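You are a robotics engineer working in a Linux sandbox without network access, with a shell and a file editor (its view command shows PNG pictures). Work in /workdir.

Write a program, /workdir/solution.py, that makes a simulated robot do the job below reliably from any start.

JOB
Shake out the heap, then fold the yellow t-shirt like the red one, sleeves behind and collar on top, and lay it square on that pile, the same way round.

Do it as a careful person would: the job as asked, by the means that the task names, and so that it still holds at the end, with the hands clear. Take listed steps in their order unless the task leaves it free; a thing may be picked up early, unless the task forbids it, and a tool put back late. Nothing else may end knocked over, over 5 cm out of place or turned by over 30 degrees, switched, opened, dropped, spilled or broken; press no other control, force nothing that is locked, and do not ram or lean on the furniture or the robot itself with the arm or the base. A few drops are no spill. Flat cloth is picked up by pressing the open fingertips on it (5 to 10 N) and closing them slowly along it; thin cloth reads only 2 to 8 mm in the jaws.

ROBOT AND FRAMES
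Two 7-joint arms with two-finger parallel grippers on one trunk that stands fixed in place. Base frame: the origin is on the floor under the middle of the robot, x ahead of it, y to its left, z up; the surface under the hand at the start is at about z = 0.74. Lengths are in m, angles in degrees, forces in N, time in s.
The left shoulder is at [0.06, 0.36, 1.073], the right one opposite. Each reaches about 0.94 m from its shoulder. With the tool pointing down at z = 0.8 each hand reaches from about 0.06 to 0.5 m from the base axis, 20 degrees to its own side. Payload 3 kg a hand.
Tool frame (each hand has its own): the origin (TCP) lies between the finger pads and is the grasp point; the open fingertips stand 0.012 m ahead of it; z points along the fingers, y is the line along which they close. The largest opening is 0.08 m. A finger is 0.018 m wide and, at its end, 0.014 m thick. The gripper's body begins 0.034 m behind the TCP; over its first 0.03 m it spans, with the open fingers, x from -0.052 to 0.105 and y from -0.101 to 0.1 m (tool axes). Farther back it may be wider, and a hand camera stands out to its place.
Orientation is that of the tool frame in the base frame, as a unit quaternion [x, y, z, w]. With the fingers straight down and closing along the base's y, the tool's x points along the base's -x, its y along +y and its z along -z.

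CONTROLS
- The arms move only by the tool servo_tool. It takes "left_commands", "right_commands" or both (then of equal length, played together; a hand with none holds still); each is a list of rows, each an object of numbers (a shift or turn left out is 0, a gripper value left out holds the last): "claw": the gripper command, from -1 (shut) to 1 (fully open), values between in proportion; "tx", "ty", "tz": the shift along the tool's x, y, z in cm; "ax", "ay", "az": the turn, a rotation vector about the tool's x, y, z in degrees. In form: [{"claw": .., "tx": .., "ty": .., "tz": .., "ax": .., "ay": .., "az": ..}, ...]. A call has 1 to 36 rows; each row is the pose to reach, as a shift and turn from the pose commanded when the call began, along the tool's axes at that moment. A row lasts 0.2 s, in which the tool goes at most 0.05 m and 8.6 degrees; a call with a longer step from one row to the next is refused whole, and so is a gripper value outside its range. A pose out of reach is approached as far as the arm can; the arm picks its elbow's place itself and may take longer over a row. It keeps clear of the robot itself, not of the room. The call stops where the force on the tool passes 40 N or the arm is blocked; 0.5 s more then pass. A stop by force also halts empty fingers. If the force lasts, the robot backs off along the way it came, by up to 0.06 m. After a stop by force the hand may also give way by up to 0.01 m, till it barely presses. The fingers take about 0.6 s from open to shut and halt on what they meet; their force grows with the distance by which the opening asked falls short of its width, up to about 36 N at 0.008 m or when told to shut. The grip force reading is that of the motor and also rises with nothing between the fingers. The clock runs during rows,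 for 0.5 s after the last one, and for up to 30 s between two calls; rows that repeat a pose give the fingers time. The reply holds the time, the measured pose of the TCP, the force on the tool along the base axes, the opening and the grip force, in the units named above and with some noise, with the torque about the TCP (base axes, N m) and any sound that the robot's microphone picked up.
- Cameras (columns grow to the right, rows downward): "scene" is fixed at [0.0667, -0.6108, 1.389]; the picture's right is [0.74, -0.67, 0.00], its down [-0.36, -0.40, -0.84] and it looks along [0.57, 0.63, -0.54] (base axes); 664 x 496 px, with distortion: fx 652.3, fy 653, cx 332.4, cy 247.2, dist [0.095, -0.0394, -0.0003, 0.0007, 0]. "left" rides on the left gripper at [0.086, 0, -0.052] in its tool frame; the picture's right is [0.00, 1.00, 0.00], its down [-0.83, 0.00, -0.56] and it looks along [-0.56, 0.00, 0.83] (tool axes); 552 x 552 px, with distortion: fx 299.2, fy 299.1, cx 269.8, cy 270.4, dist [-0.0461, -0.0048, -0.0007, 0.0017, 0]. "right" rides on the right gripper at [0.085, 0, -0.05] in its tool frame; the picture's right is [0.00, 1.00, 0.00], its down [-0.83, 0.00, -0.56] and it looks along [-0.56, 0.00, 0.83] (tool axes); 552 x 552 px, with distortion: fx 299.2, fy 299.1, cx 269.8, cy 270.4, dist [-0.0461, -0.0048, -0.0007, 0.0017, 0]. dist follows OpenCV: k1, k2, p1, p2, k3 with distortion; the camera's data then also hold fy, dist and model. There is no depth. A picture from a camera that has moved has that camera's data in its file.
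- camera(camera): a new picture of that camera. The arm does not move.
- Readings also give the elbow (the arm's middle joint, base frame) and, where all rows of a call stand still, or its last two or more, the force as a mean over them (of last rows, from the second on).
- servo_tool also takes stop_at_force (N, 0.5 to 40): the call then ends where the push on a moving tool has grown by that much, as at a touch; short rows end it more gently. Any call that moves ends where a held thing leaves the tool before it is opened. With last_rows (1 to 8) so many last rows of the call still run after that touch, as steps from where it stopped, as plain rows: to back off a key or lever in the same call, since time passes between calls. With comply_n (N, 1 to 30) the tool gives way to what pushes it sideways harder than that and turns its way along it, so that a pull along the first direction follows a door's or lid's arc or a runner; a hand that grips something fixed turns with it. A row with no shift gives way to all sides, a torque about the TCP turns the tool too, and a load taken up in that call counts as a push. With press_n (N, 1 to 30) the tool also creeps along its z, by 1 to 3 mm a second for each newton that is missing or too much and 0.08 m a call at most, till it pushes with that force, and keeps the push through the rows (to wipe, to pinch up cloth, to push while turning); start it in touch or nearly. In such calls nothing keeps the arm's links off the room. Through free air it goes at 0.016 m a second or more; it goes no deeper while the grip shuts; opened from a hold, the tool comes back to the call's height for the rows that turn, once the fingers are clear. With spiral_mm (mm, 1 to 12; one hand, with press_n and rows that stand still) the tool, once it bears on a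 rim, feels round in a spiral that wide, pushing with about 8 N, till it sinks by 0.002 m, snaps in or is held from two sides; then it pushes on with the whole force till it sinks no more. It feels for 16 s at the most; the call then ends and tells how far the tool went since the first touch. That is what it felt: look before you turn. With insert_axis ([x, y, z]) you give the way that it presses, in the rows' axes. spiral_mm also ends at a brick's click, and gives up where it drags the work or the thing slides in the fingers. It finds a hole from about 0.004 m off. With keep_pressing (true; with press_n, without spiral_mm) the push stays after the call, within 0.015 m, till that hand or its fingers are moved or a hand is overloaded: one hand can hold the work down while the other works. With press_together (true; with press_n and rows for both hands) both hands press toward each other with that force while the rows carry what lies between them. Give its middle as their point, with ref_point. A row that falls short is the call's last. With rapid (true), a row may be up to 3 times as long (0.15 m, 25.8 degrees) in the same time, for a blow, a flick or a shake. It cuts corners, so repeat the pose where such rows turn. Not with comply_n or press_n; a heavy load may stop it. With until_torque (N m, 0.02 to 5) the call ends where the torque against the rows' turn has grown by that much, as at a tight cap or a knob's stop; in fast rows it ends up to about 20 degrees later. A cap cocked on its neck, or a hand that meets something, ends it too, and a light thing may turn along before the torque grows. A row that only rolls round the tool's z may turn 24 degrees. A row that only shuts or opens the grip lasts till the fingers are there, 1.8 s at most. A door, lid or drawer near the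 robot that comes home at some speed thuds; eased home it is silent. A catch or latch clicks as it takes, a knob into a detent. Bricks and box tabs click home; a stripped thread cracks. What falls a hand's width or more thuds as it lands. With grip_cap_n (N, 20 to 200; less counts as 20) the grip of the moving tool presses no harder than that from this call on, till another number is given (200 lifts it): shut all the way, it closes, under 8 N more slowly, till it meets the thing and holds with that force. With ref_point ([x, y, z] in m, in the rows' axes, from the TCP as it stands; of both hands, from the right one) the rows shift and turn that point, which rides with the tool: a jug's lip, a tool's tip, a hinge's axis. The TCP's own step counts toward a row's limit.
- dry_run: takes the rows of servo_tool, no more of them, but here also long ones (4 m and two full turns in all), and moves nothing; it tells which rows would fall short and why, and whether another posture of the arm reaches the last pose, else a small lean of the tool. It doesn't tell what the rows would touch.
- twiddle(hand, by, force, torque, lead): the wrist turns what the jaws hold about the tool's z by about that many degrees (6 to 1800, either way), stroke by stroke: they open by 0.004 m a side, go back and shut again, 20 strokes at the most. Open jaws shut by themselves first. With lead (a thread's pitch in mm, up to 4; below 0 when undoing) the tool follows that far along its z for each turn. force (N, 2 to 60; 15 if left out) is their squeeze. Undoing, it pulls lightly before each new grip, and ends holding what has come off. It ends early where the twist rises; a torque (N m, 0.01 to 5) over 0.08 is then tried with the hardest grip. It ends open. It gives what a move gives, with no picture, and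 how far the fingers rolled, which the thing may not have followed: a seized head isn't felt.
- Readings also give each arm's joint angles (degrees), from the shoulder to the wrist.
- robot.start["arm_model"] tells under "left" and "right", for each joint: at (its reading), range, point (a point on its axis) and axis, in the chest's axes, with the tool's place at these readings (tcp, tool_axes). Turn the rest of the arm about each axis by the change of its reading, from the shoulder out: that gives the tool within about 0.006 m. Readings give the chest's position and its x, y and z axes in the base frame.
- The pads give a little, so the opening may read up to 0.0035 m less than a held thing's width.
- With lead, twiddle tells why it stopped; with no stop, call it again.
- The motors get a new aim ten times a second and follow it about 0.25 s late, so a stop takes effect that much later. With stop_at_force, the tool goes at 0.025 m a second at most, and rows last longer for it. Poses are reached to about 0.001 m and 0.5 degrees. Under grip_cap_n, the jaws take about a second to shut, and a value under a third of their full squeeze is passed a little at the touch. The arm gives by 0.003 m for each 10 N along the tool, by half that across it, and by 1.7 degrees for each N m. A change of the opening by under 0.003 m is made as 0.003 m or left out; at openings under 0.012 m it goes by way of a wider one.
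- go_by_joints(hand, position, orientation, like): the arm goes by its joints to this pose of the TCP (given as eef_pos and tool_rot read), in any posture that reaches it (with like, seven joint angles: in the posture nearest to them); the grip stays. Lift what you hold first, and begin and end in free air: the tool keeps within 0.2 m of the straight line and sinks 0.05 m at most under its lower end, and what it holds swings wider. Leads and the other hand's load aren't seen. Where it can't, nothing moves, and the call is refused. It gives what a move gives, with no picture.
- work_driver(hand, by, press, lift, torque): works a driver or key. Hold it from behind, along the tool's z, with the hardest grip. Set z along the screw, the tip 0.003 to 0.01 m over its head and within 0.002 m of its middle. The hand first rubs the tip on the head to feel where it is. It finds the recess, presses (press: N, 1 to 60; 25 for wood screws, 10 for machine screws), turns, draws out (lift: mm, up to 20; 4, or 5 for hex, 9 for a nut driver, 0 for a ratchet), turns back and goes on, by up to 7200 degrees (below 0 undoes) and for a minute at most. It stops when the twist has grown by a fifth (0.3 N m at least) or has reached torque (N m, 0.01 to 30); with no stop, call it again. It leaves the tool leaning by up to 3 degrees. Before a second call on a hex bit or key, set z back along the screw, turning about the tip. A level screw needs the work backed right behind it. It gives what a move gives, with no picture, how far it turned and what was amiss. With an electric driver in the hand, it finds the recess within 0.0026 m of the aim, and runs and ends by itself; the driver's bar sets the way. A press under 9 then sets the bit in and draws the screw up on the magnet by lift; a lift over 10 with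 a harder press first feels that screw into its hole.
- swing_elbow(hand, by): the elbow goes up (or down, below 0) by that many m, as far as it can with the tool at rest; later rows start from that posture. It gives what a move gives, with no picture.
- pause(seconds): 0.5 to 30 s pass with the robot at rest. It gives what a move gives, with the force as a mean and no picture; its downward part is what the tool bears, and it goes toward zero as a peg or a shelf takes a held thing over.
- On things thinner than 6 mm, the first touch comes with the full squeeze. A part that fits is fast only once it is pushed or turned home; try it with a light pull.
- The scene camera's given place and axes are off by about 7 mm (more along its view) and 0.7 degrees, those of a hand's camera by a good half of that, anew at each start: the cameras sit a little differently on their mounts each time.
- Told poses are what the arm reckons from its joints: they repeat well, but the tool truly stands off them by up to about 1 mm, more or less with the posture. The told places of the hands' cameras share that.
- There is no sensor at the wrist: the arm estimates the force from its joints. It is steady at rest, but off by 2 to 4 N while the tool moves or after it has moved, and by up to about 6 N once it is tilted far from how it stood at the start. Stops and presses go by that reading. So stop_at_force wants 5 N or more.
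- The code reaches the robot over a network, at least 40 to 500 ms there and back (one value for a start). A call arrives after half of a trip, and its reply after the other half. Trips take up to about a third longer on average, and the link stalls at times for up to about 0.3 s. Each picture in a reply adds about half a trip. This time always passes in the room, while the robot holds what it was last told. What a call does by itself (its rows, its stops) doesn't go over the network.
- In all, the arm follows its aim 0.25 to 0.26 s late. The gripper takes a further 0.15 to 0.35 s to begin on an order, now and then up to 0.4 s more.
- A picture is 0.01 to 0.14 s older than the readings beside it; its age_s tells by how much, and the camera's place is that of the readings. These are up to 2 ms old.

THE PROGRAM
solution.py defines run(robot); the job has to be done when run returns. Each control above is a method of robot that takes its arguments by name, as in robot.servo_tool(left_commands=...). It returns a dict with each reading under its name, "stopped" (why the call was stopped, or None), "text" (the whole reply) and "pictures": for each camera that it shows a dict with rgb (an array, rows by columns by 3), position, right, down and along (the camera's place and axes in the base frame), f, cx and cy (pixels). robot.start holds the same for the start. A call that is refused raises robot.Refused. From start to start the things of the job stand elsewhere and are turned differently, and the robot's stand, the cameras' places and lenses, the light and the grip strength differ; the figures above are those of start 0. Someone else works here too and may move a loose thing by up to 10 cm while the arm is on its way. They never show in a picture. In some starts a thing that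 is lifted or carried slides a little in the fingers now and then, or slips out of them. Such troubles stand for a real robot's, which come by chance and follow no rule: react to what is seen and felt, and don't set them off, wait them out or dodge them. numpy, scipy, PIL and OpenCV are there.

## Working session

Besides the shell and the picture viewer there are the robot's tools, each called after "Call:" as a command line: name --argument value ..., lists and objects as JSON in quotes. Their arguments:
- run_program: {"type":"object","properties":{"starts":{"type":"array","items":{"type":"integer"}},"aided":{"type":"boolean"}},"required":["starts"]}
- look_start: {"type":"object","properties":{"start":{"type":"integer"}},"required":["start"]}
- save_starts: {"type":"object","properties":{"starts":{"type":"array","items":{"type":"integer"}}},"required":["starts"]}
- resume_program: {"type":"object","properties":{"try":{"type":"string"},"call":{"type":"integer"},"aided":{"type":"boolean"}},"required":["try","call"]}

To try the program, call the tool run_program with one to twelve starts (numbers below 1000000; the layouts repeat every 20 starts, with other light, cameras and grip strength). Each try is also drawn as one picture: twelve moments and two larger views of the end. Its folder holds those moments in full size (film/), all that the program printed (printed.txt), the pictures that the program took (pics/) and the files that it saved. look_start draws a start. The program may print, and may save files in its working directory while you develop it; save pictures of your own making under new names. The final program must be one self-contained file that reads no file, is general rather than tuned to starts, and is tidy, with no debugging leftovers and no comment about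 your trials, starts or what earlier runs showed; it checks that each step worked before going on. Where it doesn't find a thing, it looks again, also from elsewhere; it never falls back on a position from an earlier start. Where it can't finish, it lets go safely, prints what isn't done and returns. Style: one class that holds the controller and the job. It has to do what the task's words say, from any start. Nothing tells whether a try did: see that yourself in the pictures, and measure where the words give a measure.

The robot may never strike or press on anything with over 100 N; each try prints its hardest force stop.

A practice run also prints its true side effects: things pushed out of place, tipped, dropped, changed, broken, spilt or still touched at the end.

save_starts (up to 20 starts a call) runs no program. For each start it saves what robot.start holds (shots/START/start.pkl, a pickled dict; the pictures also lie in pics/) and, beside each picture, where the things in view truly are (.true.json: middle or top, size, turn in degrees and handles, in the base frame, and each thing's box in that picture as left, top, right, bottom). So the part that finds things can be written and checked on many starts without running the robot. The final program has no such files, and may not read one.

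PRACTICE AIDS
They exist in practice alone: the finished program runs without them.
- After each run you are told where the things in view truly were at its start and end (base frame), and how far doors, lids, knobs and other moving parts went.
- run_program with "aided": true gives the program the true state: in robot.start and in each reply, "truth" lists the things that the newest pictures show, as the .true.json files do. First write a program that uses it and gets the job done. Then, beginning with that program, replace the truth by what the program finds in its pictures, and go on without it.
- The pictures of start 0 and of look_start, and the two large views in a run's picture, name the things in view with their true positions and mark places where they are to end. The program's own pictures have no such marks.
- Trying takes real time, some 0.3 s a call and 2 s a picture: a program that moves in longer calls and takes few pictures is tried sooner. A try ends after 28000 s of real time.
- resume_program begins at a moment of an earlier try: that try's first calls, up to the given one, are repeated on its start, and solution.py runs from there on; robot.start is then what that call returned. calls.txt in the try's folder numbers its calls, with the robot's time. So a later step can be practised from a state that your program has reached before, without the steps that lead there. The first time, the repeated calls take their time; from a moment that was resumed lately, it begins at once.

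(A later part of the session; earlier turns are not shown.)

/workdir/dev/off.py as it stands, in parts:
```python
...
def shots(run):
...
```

View /workdir/pics/m.png

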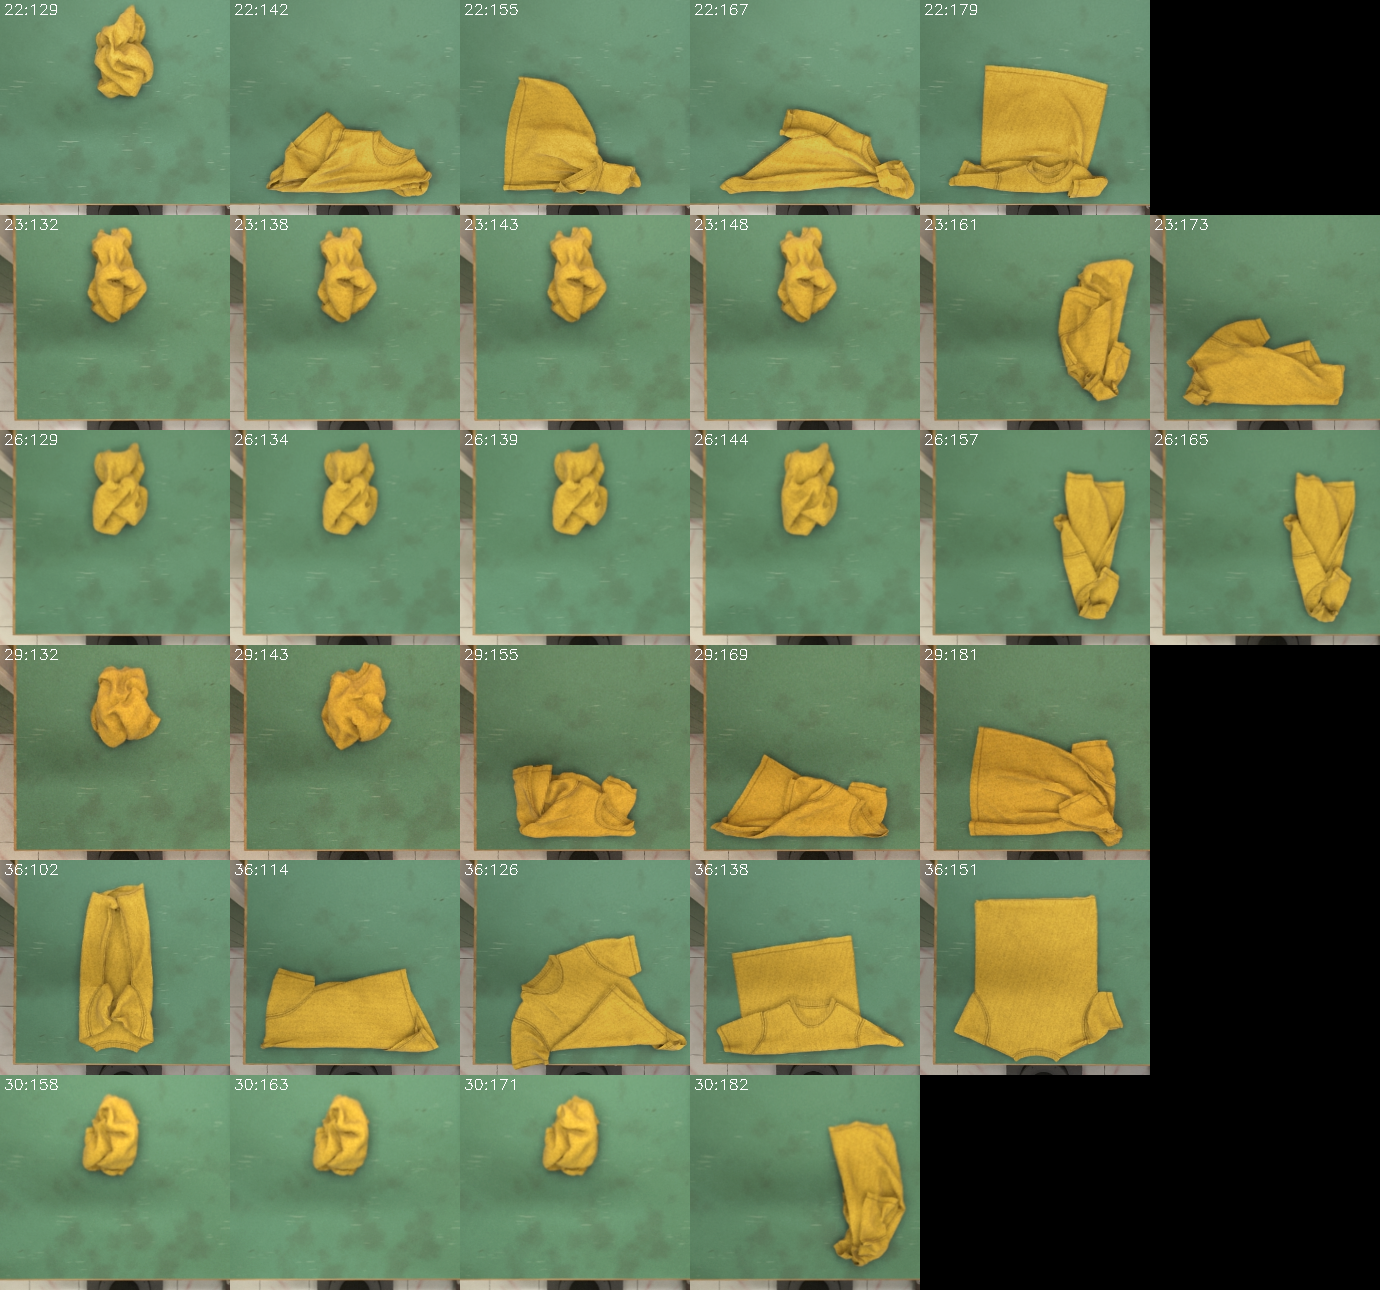

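View /workdir/pics/n.png

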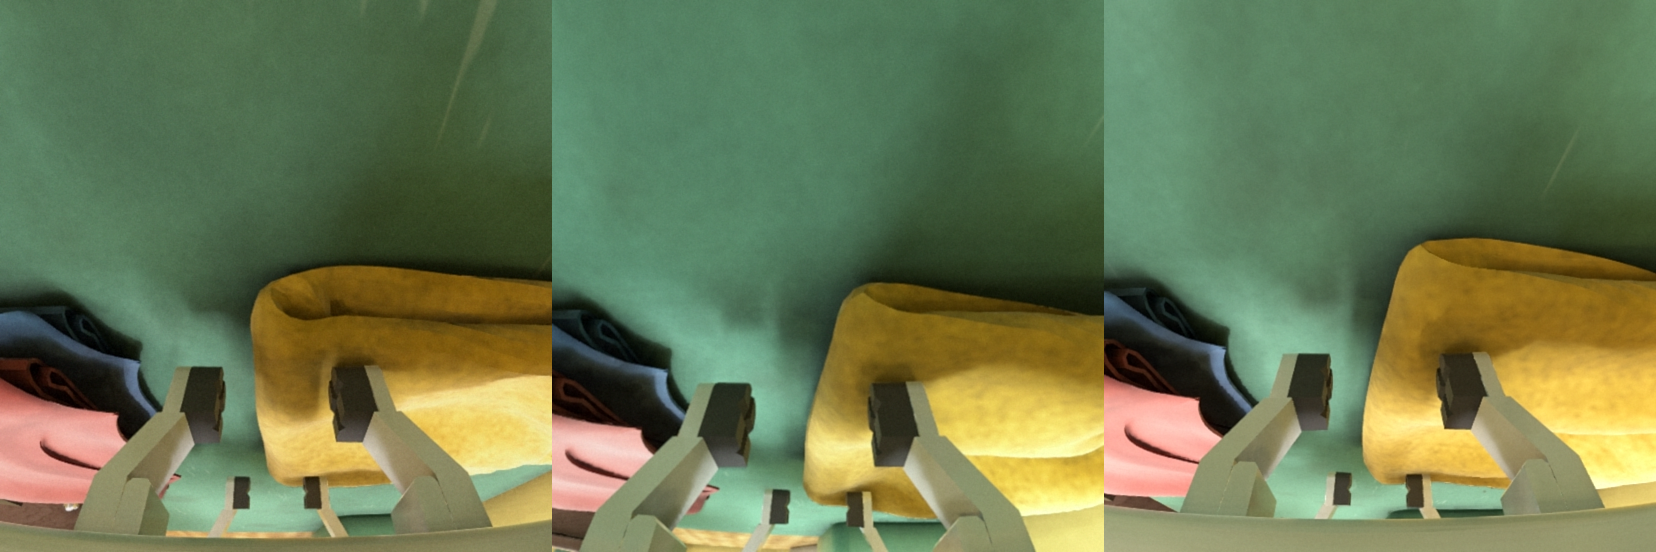

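```bash
cd /workdir && grep -c 'has_moved \[' runs/026_*/log.txt | tr '\n' ' '; echo; grep -h 'has_moved \[' runs/026_*/log.txt | sort | uniq -c; awk '/^132 /{p=1} p{print} /^161 /{exit}' runs/026_start23/log.txt | cut -c1-250;  awk '/^157 /{p=1} p{print} /^166 /{exit}' runs/026_start26/log.txt | cut -c1-250; grep -h -E 'STOP|REFUSED|reach' runs/026_*/log.txt | grep -v pull_taut | cut -c1-330
```

```text
runs/026_start22/log.txt:0 runs/026_start23/log.txt:0 runs/026_start25/log.txt:0 runs/026_start26/log.txt:0 runs/026_start27/log.txt:0 runs/026_start28/log.txt:0 runs/026_start29/log.txt:0 runs/026_start30/log.txt:1 runs/026_start31/log.txt:0 runs/026_start32/log.txt:0 runs/026_start36/log.txt:0 runs/026_start38/log.txt:0 
      1   = has_moved [left,yellow] True
132 CAM 33 right look/see_shirt/lay_flat 0.18 top 0.836 [[0.63, 0.026, 0.741], [0.596, -0.052, 0.741], [0.667, -0.003, 0.764], [0.676, -0.003, 0.794]] [0.742, 0.028, 0.758]
  = flat_shirt  None
  = find_hem  None
133 get_ready/spread/lay_flat t=297.7 r=2123 L[0.5,0.239,0.971] F[0.4,2.2,-1.1] g79.8 j33,-3 R[0.5,-0.239,0.97] F[0.7,0.9,-0.7] g79.8 j5,2 
134 get_ready/spread/lay_flat t=299.2 r=2125 L[0.5,0.239,0.97] F[-1.5,0.9,-0.3] g79.8 j17,0 R[0.501,-0.239,0.97] F[-0.6,0.1,-0.6] g79.8 j5,2 
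135 get_ready/spread/lay_flat t=303.0 r=2129 L[0.5,0.24,0.97] F[-0.7,0.9,-1.1] g79.8 j17,0 R[0.5,-0.24,0.97] F[1.4,0.3,-0.4] g79.8 j-82,-50 
136 pinch/spread/lay_flat t=307.6 r=2138 L[0.711,0.038,0.819] F[-1.0,0.9,-1.8] g39.7 j163,-75 R[0.515,0.009,0.915] F[1.3,0.3,-0.7] g39.7 j-16,-37  left hand out of reach, approached as far as the arm can: row 5 (row 5: the arm would meet the other ar
  ! spread a move was cut short
137 look/see_shirt/lay_flat t=310.8 r=2155 L[0.38,0.421,1.099] F[-1.0,0.7,-0.4] g79.8 j61,-49 R[0.507,-0.041,1.23] F[0.4,0.5,-0.8] g79.8 j-31,-10 
138 CAM 34 right look/see_shirt/lay_flat 0.18 top 0.835 [[0.63, 0.026, 0.741], [0.596, -0.052, 0.741], [0.666, -0.002, 0.762], [0.676, -0.003, 0.792]] [0.744, 0.033, 0.753]
  = flat_shirt  None
  = find_hem  None
139 get_ready/spread/lay_flat t=313.5 r=2158 L[0.501,0.239,0.97] F[0.2,0.9,-1.0] g79.8 j104,-66 R[0.499,-0.24,0.971] F[0.2,1.5,-0.4] g79.8 j-81,-52 
140 get_ready/spread/lay_flat t=317.1 r=2162 L[0.5,0.24,0.97] F[-1.6,-0.2,0.5] g79.8 j16,0 R[0.499,-0.24,0.97] F[0.4,-0.2,0.9] g79.8 j-81,-52 
141 pinch/spread/lay_flat t=321.3 r=2167 L[0.709,0.05,0.918] F[-1.0,1.0,-1.5] g39.7 j161,-67 R[0.522,0.01,0.92] F[-0.6,0.6,0.4] g39.7 j-17,-39  left hand out of reach, approached as far as the arm can: row 4 (row 4: the arm would meet the other arm; 
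  ! spread a move was cut short
142 look/see_shirt/lay_flat t=324.2 r=2170 L[0.377,0.421,1.096] F[-2.3,1.2,0.3] g79.8 j52,-43 R[0.506,-0.042,1.23] F[1.0,-0.2,-0.3] g79.8 j-34,-11 
143 CAM 35 right look/see_shirt/lay_flat 0.18 top 0.835 [[0.63, 0.026, 0.741], [0.596, -0.052, 0.741], [0.666, -0.002, 0.762], [0.676, -0.003, 0.792]] [0.744, 0.033, 0.753]
  = flat_shirt  None
  = find_hem  None
144 get_ready/spread/lay_flat t=327.0 r=2174 L[0.5,0.24,0.97] F[-0.5,0.7,-1.1] g79.8 j100,-54 R[0.501,-0.24,0.97] F[0.7,0.1,-0.5] g79.8 j-79,-56 
145 get_ready/spread/lay_flat t=330.4 r=2178 L[0.5,0.24,0.97] F[-1.0,1.1,0.9] g79.8 j16,-0 R[0.5,-0.241,0.97] F[-1.2,0.1,0.4] g79.8 j-80,-56 
146 pinch/spread/lay_flat t=332.9 r=2181 L[0.529,0.028,0.923] F[-0.9,1.4,-0.3] g39.7 j36,0 R[0.712,-0.015,0.921] F[1.0,1.1,-0.9] g39.7 j-14,-67  left hand out of reach, approached as far as the arm can: row 4 (row 4: the arm would meet the other arm;
  ! spread a move was cut short
147 look/see_shirt/lay_flat t=337.4 r=2186 L[0.38,0.421,1.1] F[-0.3,0.6,-0.6] g79.8 j16,-17 R[0.506,-0.039,1.23] F[1.1,0.0,0.5] g79.8 j-32,-13 
148 CAM 36 right look/see_shirt/lay_flat 0.18 top 0.835 [[0.63, 0.026, 0.741], [0.596, -0.052, 0.741], [0.666, -0.002, 0.762], [0.676, -0.003, 0.792]] [0.744, 0.033, 0.753]
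  = flat_shirt  None
  = find_hem  None
149 get_ready/spread/lay_flat t=340.2 r=2190 L[0.499,0.24,0.97] F[-0.6,0.6,0.2] g79.8 j41,-5 R[0.499,-0.239,0.97] F[-0.5,1.2,-0.3] g79.8 j-79,-58 
150 get_ready/spread/lay_flat t=342.0 r=2192 L[0.5,0.24,0.97] F[-0.5,2.1,-0.2] g79.8 j20,-1 R[0.499,-0.239,0.97] F[0.1,0.1,-0.2] g79.8 j-79,-58 
151 get_ready/spread/lay_flat t=346.4 r=2197 L[0.5,0.24,0.97] F[-1.4,1.5,0.4] g79.8 j20,-1 R[0.5,-0.239,0.97] F[1.0,1.2,-0.7] g79.8 j13,1 
152 pinch/spread/lay_flat t=348.8 r=2207 L[0.38,0.42,1.1] F[-0.3,0.9,0.6] g79.8 j-3,-4 R[0.727,-0.011,0.769] F[0.8,0.4,0.3] g39.7 j25,-5 
153 CAM 37 right has_moved/pinch/spread 0.19 top 0.821 [[0.63, 0.026, 0.741], [0.596, -0.052, 0.741], [0.661, 0.003, 0.756], [0.675, -0.01, 0.761]] [0.754, 0.027, 0.752]
154 pinch/spread/lay_flat t=350.6 r=2223 R[0.728,-0.009,0.761] F[0.2,-0.4,6.0] g39.7 j25,-5 
155 pinch/spread/lay_flat t=354.7 r=2265 R[0.727,-0.009,0.758] F[-0.9,0.0,8.8] g3.2 j25,-5 
156 spread/lay_flat t=357.9 r=2303 R[0.469,-0.148,1.166] F[0.2,0.7,-0.8] g3.2 j19,2 
157 spread/lay_flat t=360.6 r=2327 R[0.466,-0.151,1.19] F[1.3,0.2,0.2] g3.2 j19,2 
158 spread/lay_flat t=364.1 r=2382 R[0.325,-0.149,0.771] F[1.2,-0.4,0.6] g3.2 j33,-13 
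159 let_go/spread/lay_flat t=367.3 r=2416 R[0.326,-0.149,0.891] F[-0.3,-0.8,-1.0] g40.3 j29,6 
  = spread [inward] [[0.325,-0.149]]
160 look/see_shirt/lay_flat t=369.8 r=2420 L[0.38,0.42,1.1] F[-1.7,1.3,-0.7] g79.8 j-3,-5 R[0.507,-0.039,1.23] F[0.0,1.7,-0.2] g80.0 j18,6 
161 CAM 38 right look/see_shirt/lay_flat 0.36 top 0.785 [[0.627, -0.168, 0.747], [0.621, -0.141, 0.741], [0.445, -0.223, 0.758], [0.594, -0.094, 0.754]] [0.385, -0.134, 0.768]
157 CAM 37 right look/see_shirt/lay_flat 0.34 top 0.785 [[0.587, -0.124, 0.742], [0.663, -0.224, 0.742], [0.397, -0.206, 0.746], [0.563, -0.061, 0.746]] [0.368, -0.119, 0.759]
  = flat_shirt  None
  = find_hem  None
158 get_ready/spread/lay_flat t=315.4 r=2143 L[0.5,0.239,0.97] F[-1.4,0.4,0.6] g79.9 j16,-0 R[0.499,-0.24,0.97] F[-0.7,-2.2,-1.1] g79.9 j12,0 
159 pinch/spread/lay_flat t=319.2 r=2158 L[0.671,-0.095,0.771] F[-0.9,0.9,0.1] g40.0 j29,-14 R[0.329,-0.161,0.771] F[0.6,-1.4,-0.9] g40.0 j20,-35 
160 CAM 38 left has_moved/pinch/spread 0.34 top 0.785 [[0.587, -0.124, 0.742], [0.663, -0.224, 0.742], [0.397, -0.206, 0.746], [0.563, -0.061, 0.746]] [0.367, -0.121, 0.759]
161 pinch/spread/lay_flat t=320.5 r=2172 L[0.672,-0.094,0.757] F[-0.9,0.2,-0.8] g40.0 j29,-14 R[0.33,-0.162,0.759] F[-0.1,-3.1,6.7] g40.0 j24,-38 
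162 pinch/spread/lay_flat t=323.1 r=2198 L[0.671,-0.095,0.753] F[-1.3,-0.6,-0.1] g20.0 j29,-14 R[0.33,-0.162,0.76] F[0.8,-0.7,2.1] g17.8 j24,-38 STOP stopped in row 11 (left hand): the force on the tool passed its limit at 40 N (the readings are from
163 let_go/pinch/spread t=325.3 r=2218 L[0.672,-0.094,0.872] F[-0.5,0.8,-0.6] g34.0 j27,-13 R[0.331,-0.162,0.878] F[2.1,-1.9,-2.8] g34.0 j8,18 
  = spread [inward] None
164 look/see_shirt/lay_flat t=328.5 r=2222 L[0.38,0.418,1.101] F[0.7,1.0,-1.5] g79.9 j-4,-4 R[0.505,-0.038,1.23] F[-1.0,-1.5,-1.5] g79.9 j6,4 
165 CAM 39 right look/see_shirt/lay_flat 0.34 top 0.791 [[0.587, -0.125, 0.742], [0.663, -0.224, 0.742], [0.393, -0.209, 0.745], [0.563, -0.061, 0.746]] [0.37, -0.123, 0.758]
  = flat_shirt  None
  = find_hem  None
166 get_ready/spread/lay_flat t=331.1 r=2227 L[0.501,0.241,0.971] F[-0.3,-0.7,-1.1] g79.9 j14,0 R[0.5,-0.24,0.969] F[-0.6,-1.6,-3.0] g79.9 j-1,3 
65 pinch/flap/fold_side t=130.8 r=1203 R[0.405,-0.192,0.755] F[-0.5,-0.7,2.1] g2.8 j27,1 STOP stopped in row 16 (right hand): the force on the tool passed its limit at 40 N (the readings are from after the stop); the command
136 pinch/spread/lay_flat t=307.6 r=2138 L[0.711,0.038,0.819] F[-1.0,0.9,-1.8] g39.7 j163,-75 R[0.515,0.009,0.915] F[1.3,0.3,-0.7] g39.7 j-16,-37  left hand out of reach, approached as far as the arm can: row 5 (row 5: the arm would meet the other arm; short by 0.006 m and 0.0 degrees) right hand out of reach, approached as far 
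141 pinch/spread/lay_flat t=321.3 r=2167 L[0.709,0.05,0.918] F[-1.0,1.0,-1.5] g39.7 j161,-67 R[0.522,0.01,0.92] F[-0.6,0.6,0.4] g39.7 j-17,-39  left hand out of reach, approached as far as the arm can: row 4 (row 4: the arm would meet the other arm; short by 0.005 m and 2.0 degrees)
146 pinch/spread/lay_flat t=332.9 r=2181 L[0.529,0.028,0.923] F[-0.9,1.4,-0.3] g39.7 j36,0 R[0.712,-0.015,0.921] F[1.0,1.1,-0.9] g39.7 j-14,-67  left hand out of reach, approached as far as the arm can: row 4 (row 4: the arm would meet the other arm; short by 0.008 m and 3.0 degrees)
163 pinch/spread/lay_flat t=339.2 r=2324 L[0.711,0.017,0.843] F[1.5,-0.5,0.1] g40.0 j164,-91 R[0.56,-0.042,0.816] F[-1.4,-0.2,1.1] g40.0 j-16,-49  left hand out of reach, approached as far as the arm can: row 5 (row 5: joint 1 at its end (1 is at the shoulder); short by 0.028 m and 0.0 degrees)
132 pinch/spread/lay_flat t=256.7 r=1861 L[0.711,0.037,0.87] F[-0.6,1.0,0.2] g40.0 j162,-75 R[0.52,0.003,0.916] F[0.3,-3.7,-3.2] g39.4 j-17,-37  left hand out of reach, approached as far as the arm can: row 5 (row 5: the arm would meet the other arm; short by 0.054 m and 0.0 degrees) right hand out of reach, approached as far as
137 pinch/spread/lay_flat t=269.3 r=1876 L[0.676,0.095,0.928] F[0.5,2.0,-1.8] g40.0 j149,-64 R[0.52,-0.062,0.932] F[0.8,-3.2,-3.5] g39.4 j-36,-42 STOP stopped in row 5 (left hand): the arm was blocked (arm near the other arm); the commanded pose is now the measured one
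142 pinch/spread/lay_flat t=281.1 r=1901 L[0.566,0.026,0.782] F[0.2,0.8,0.5] g40.0 j3,-36 R[0.713,-0.037,0.784] F[-0.5,-3.2,-3.1] g39.4 j-18,-92  left hand out of reach, approached as far as the arm can: row 6 (row 6: the arm would meet the other arm; short by 0.013 m and 0.0 degrees) right hand out of reach, approached as far a
162 pinch/spread/lay_flat t=323.1 r=2198 L[0.671,-0.095,0.753] F[-1.3,-0.6,-0.1] g20.0 j29,-14 R[0.33,-0.162,0.76] F[0.8,-0.7,2.1] g17.8 j24,-38 STOP stopped in row 11 (left hand): the force on the tool passed its limit at 40 N (the readings are from after the stop); the commande
139 spread/lay_flat t=296.8 r=2063 L[0.554,0.012,0.789] F[1.3,0.4,-0.1] g7.3 j23,-13 R[0.709,-0.054,0.804] F[1.0,1.1,-0.3] g8.4 j-16,-67  left hand out of reach, approached as far as the arm can: row 1 (row 1: the arm would meet the other arm; short by 0.017 m and 0.0 degrees)
140 put_down/spread/lay_flat t=298.2 r=2082 L[0.555,0.012,0.799] F[1.5,0.3,-0.8] g7.3 j23,-12 R[0.694,-0.054,0.832] F[0.3,2.6,0.0] g8.4 j-22,-72  left hand out of reach, approached as far as the arm can: row 1 (row 1: the arm would meet the other arm; short by 0.024 m and 0.0 degrees)
141 let_go/put_down/spread t=301.3 r=2104 L[0.554,0.011,0.915] F[0.6,0.0,0.6] g34.3 j20,-8 R[0.694,-0.054,0.953] F[-0.2,0.4,0.0] g34.3 j-23,-65  left hand out of reach, approached as far as the arm can: row 8 (row 8: the arm would meet the other arm; short by 0.004 m and 0.0 degrees)
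161 pinch/spread/lay_flat t=336.3 r=2238 L[0.715,0.023,0.922] F[-1.5,0.3,-0.9] g40.0 j164,-84 R[0.526,-0.011,0.92] F[-0.2,0.1,3.2] g40.0 j-20,-36  left hand out of reach, approached as far as the arm can: row 4 (row 4: joint 1 at its end (1 is at the shoulder); short by 0.007 m and 2.0 degrees)
167 pinch/spread/lay_flat t=330.7 r=2307 L[0.717,-0.036,0.829] F[2.2,-0.2,2.6] g40.0 j1,-56 R[0.521,-0.074,0.92] F[-1.9,0.7,-1.8] g40.0 j-33,-36  left hand out of reach, approached as far as the arm can: row 5 (row 5: the arm would meet the other arm; short by 0.01 m and 0.0 degrees) right hand out of reach, approached as far as
167 spread/lay_flat t=374.2 r=2575 L[0.545,0.006,0.836] F[-1.1,-0.1,0.1] g4.1 j28,-7 R[0.712,-0.055,0.855] F[-0.1,1.0,0.5] g7.2 j-18,-66  left hand out of reach, approached as far as the arm can: row 2 (row 2: the arm would meet the other arm; short by 0.02 m and 0.0 degrees)
168 put_down/spread/lay_flat t=376.0 r=2594 L[0.545,0.006,0.845] F[1.0,0.3,1.5] g4.1 j27,-7 R[0.688,-0.054,0.874] F[0.3,-0.1,0.3] g7.2 j-25,-84  left hand out of reach, approached as far as the arm can: row 1 (row 1: the arm would meet the other arm; short by 0.019 m and 0.0 degrees)
169 let_go/put_down/spread t=379.5 r=2628 L[0.545,0.006,0.906] F[0.0,-1.2,1.8] g34.1 j-18,-41 R[0.688,-0.054,0.958] F[1.0,-0.4,0.8] g34.1 j-25,-76  left hand out of reach, approached as far as the arm can: row 7 (row 7: the arm would meet the other arm; short by 0.023 m and 0.0 degrees)
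```

```bash
cd /workdir && python - <<'EOF'
import sys; sys.path.insert(0,'/workdir/dev')
from off import *
for k in ('31','23'):
    s=[s for s in shots('026_'+k) if 'check_stack' in s['who']][0]
    for o in s['truth']: print(o)
    print(s['pic']['position'])
a=np.array(Image.open('/workdir/pics/n.png')); print(a[440,30],a[460,100],a[450,600],a[450,1130],a[380,20],a[345,60])
EOF
for k in 22 25 27 31; do grep -m1 'pinch/spread' runs/026_start$k/log.txt | cut -c1-150; done
```

```text
{'name': 'yellow t-shirt', 'centre': [0.364, -0.004, 0.793], 'corners': [[0.271, 0.088, 0.786], [0.27, -0.098, 0.795], [0.467, -0.094, 0.785], [0.472, 0.084, 0.783]], 'top_z': 0.818, 'own_corners': [[0.45, 0.027, 0.796], [0.451, -0.026, 0.797], [0.4, -0.021, 0.794], [0.386, -0.044, 0.807]], 'lies_open': 0.28, 'neck': [0.472, 0.005, 0.787]}
{'name': 'folded red t-shirt', 'centre': [0.37, 0.002, 0.771], 'size': [0.189, 0.229, 0.021], 'yaw': -89.0, 'tilt': 0, 'foot_top_z': [0.761, 0.782]}
{'name': 'folded blue t-shirt', 'centre': [0.38, 0.005, 0.75], 'size': [0.189, 0.229, 0.021], 'yaw': -89.0, 'tilt': 0, 'foot_top_z': [0.738, 0.762]}
[0.3000358 0.0034395 1.1721   ]
{'name': 'yellow t-shirt', 'centre': [0.374, -0.021, 0.794], 'corners': [[0.266, 0.062, 0.797], [0.293, -0.124, 0.791], [0.481, -0.098, 0.805], [0.452, 0.091, 0.791]], 'top_z': 0.816, 'own_corners': [[0.45, 0.013, 0.79], [0.455, -0.047, 0.789], [0.395, -0.057, 0.793], [0.39, -0.042, 0.802]], 'lies_open': 0.28, 'neck': [0.479, -0.003, 0.785]}
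{'name': 'folded red t-shirt', 'centre': [0.366, -0.023, 0.771], 'size': [0.189, 0.229, 0.021], 'yaw': -84.0, 'tilt': 0, 'foot_top_z': [0.761, 0.782]}
{'name': 'folded blue t-shirt', 'centre': [0.378, -0.015, 0.75], 'size': [0.189, 0.229, 0.021], 'yaw': -84.0, 'tilt': 0, 'foot_top_z': [0.738, 0.762]}
[ 0.2991385 -0.0203354  1.1723   ]
[238 164 151] [242 160 149] [244 211 202] [254 176 163] [27  6  2] [47 55 59]
12 pinch/spread/lay_flat t=21.0 r=43 L[0.421,-0.001,0.77] F[1.3,-0.6,0.6] g40.0 j33,-14 R[0.532,-0.177,0.77] F[1.1,0.3,-1.7] g40.0 j-46,-76 
14 pinch/spread/lay_flat t=24.5 r=46 L[0.429,-0.055,0.769] F[1.1,-1.0,0.2] g40.0 j36,-14 R[0.53,-0.225,0.77] F[-0.9,0.0,1.0] g40.0 j-53,-78 
12 pinch/spread/lay_flat t=22.7 r=43 L[0.474,-0.154,0.77] F[-0.8,0.9,-2.0] g40.1 j42,-12 R[0.604,-0.296,0.77] F[-0.2,1.0,0.6] g40.1 j-57,-76 
14 pinch/spread/lay_flat t=25.9 r=53 L[0.428,-0.054,0.77] F[1.7,-3.6,1.9] g39.9 j36,-14 R[0.536,-0.224,0.769] F[-0.3,-0.2,-0.9] g39.9 j-52,-78 
```

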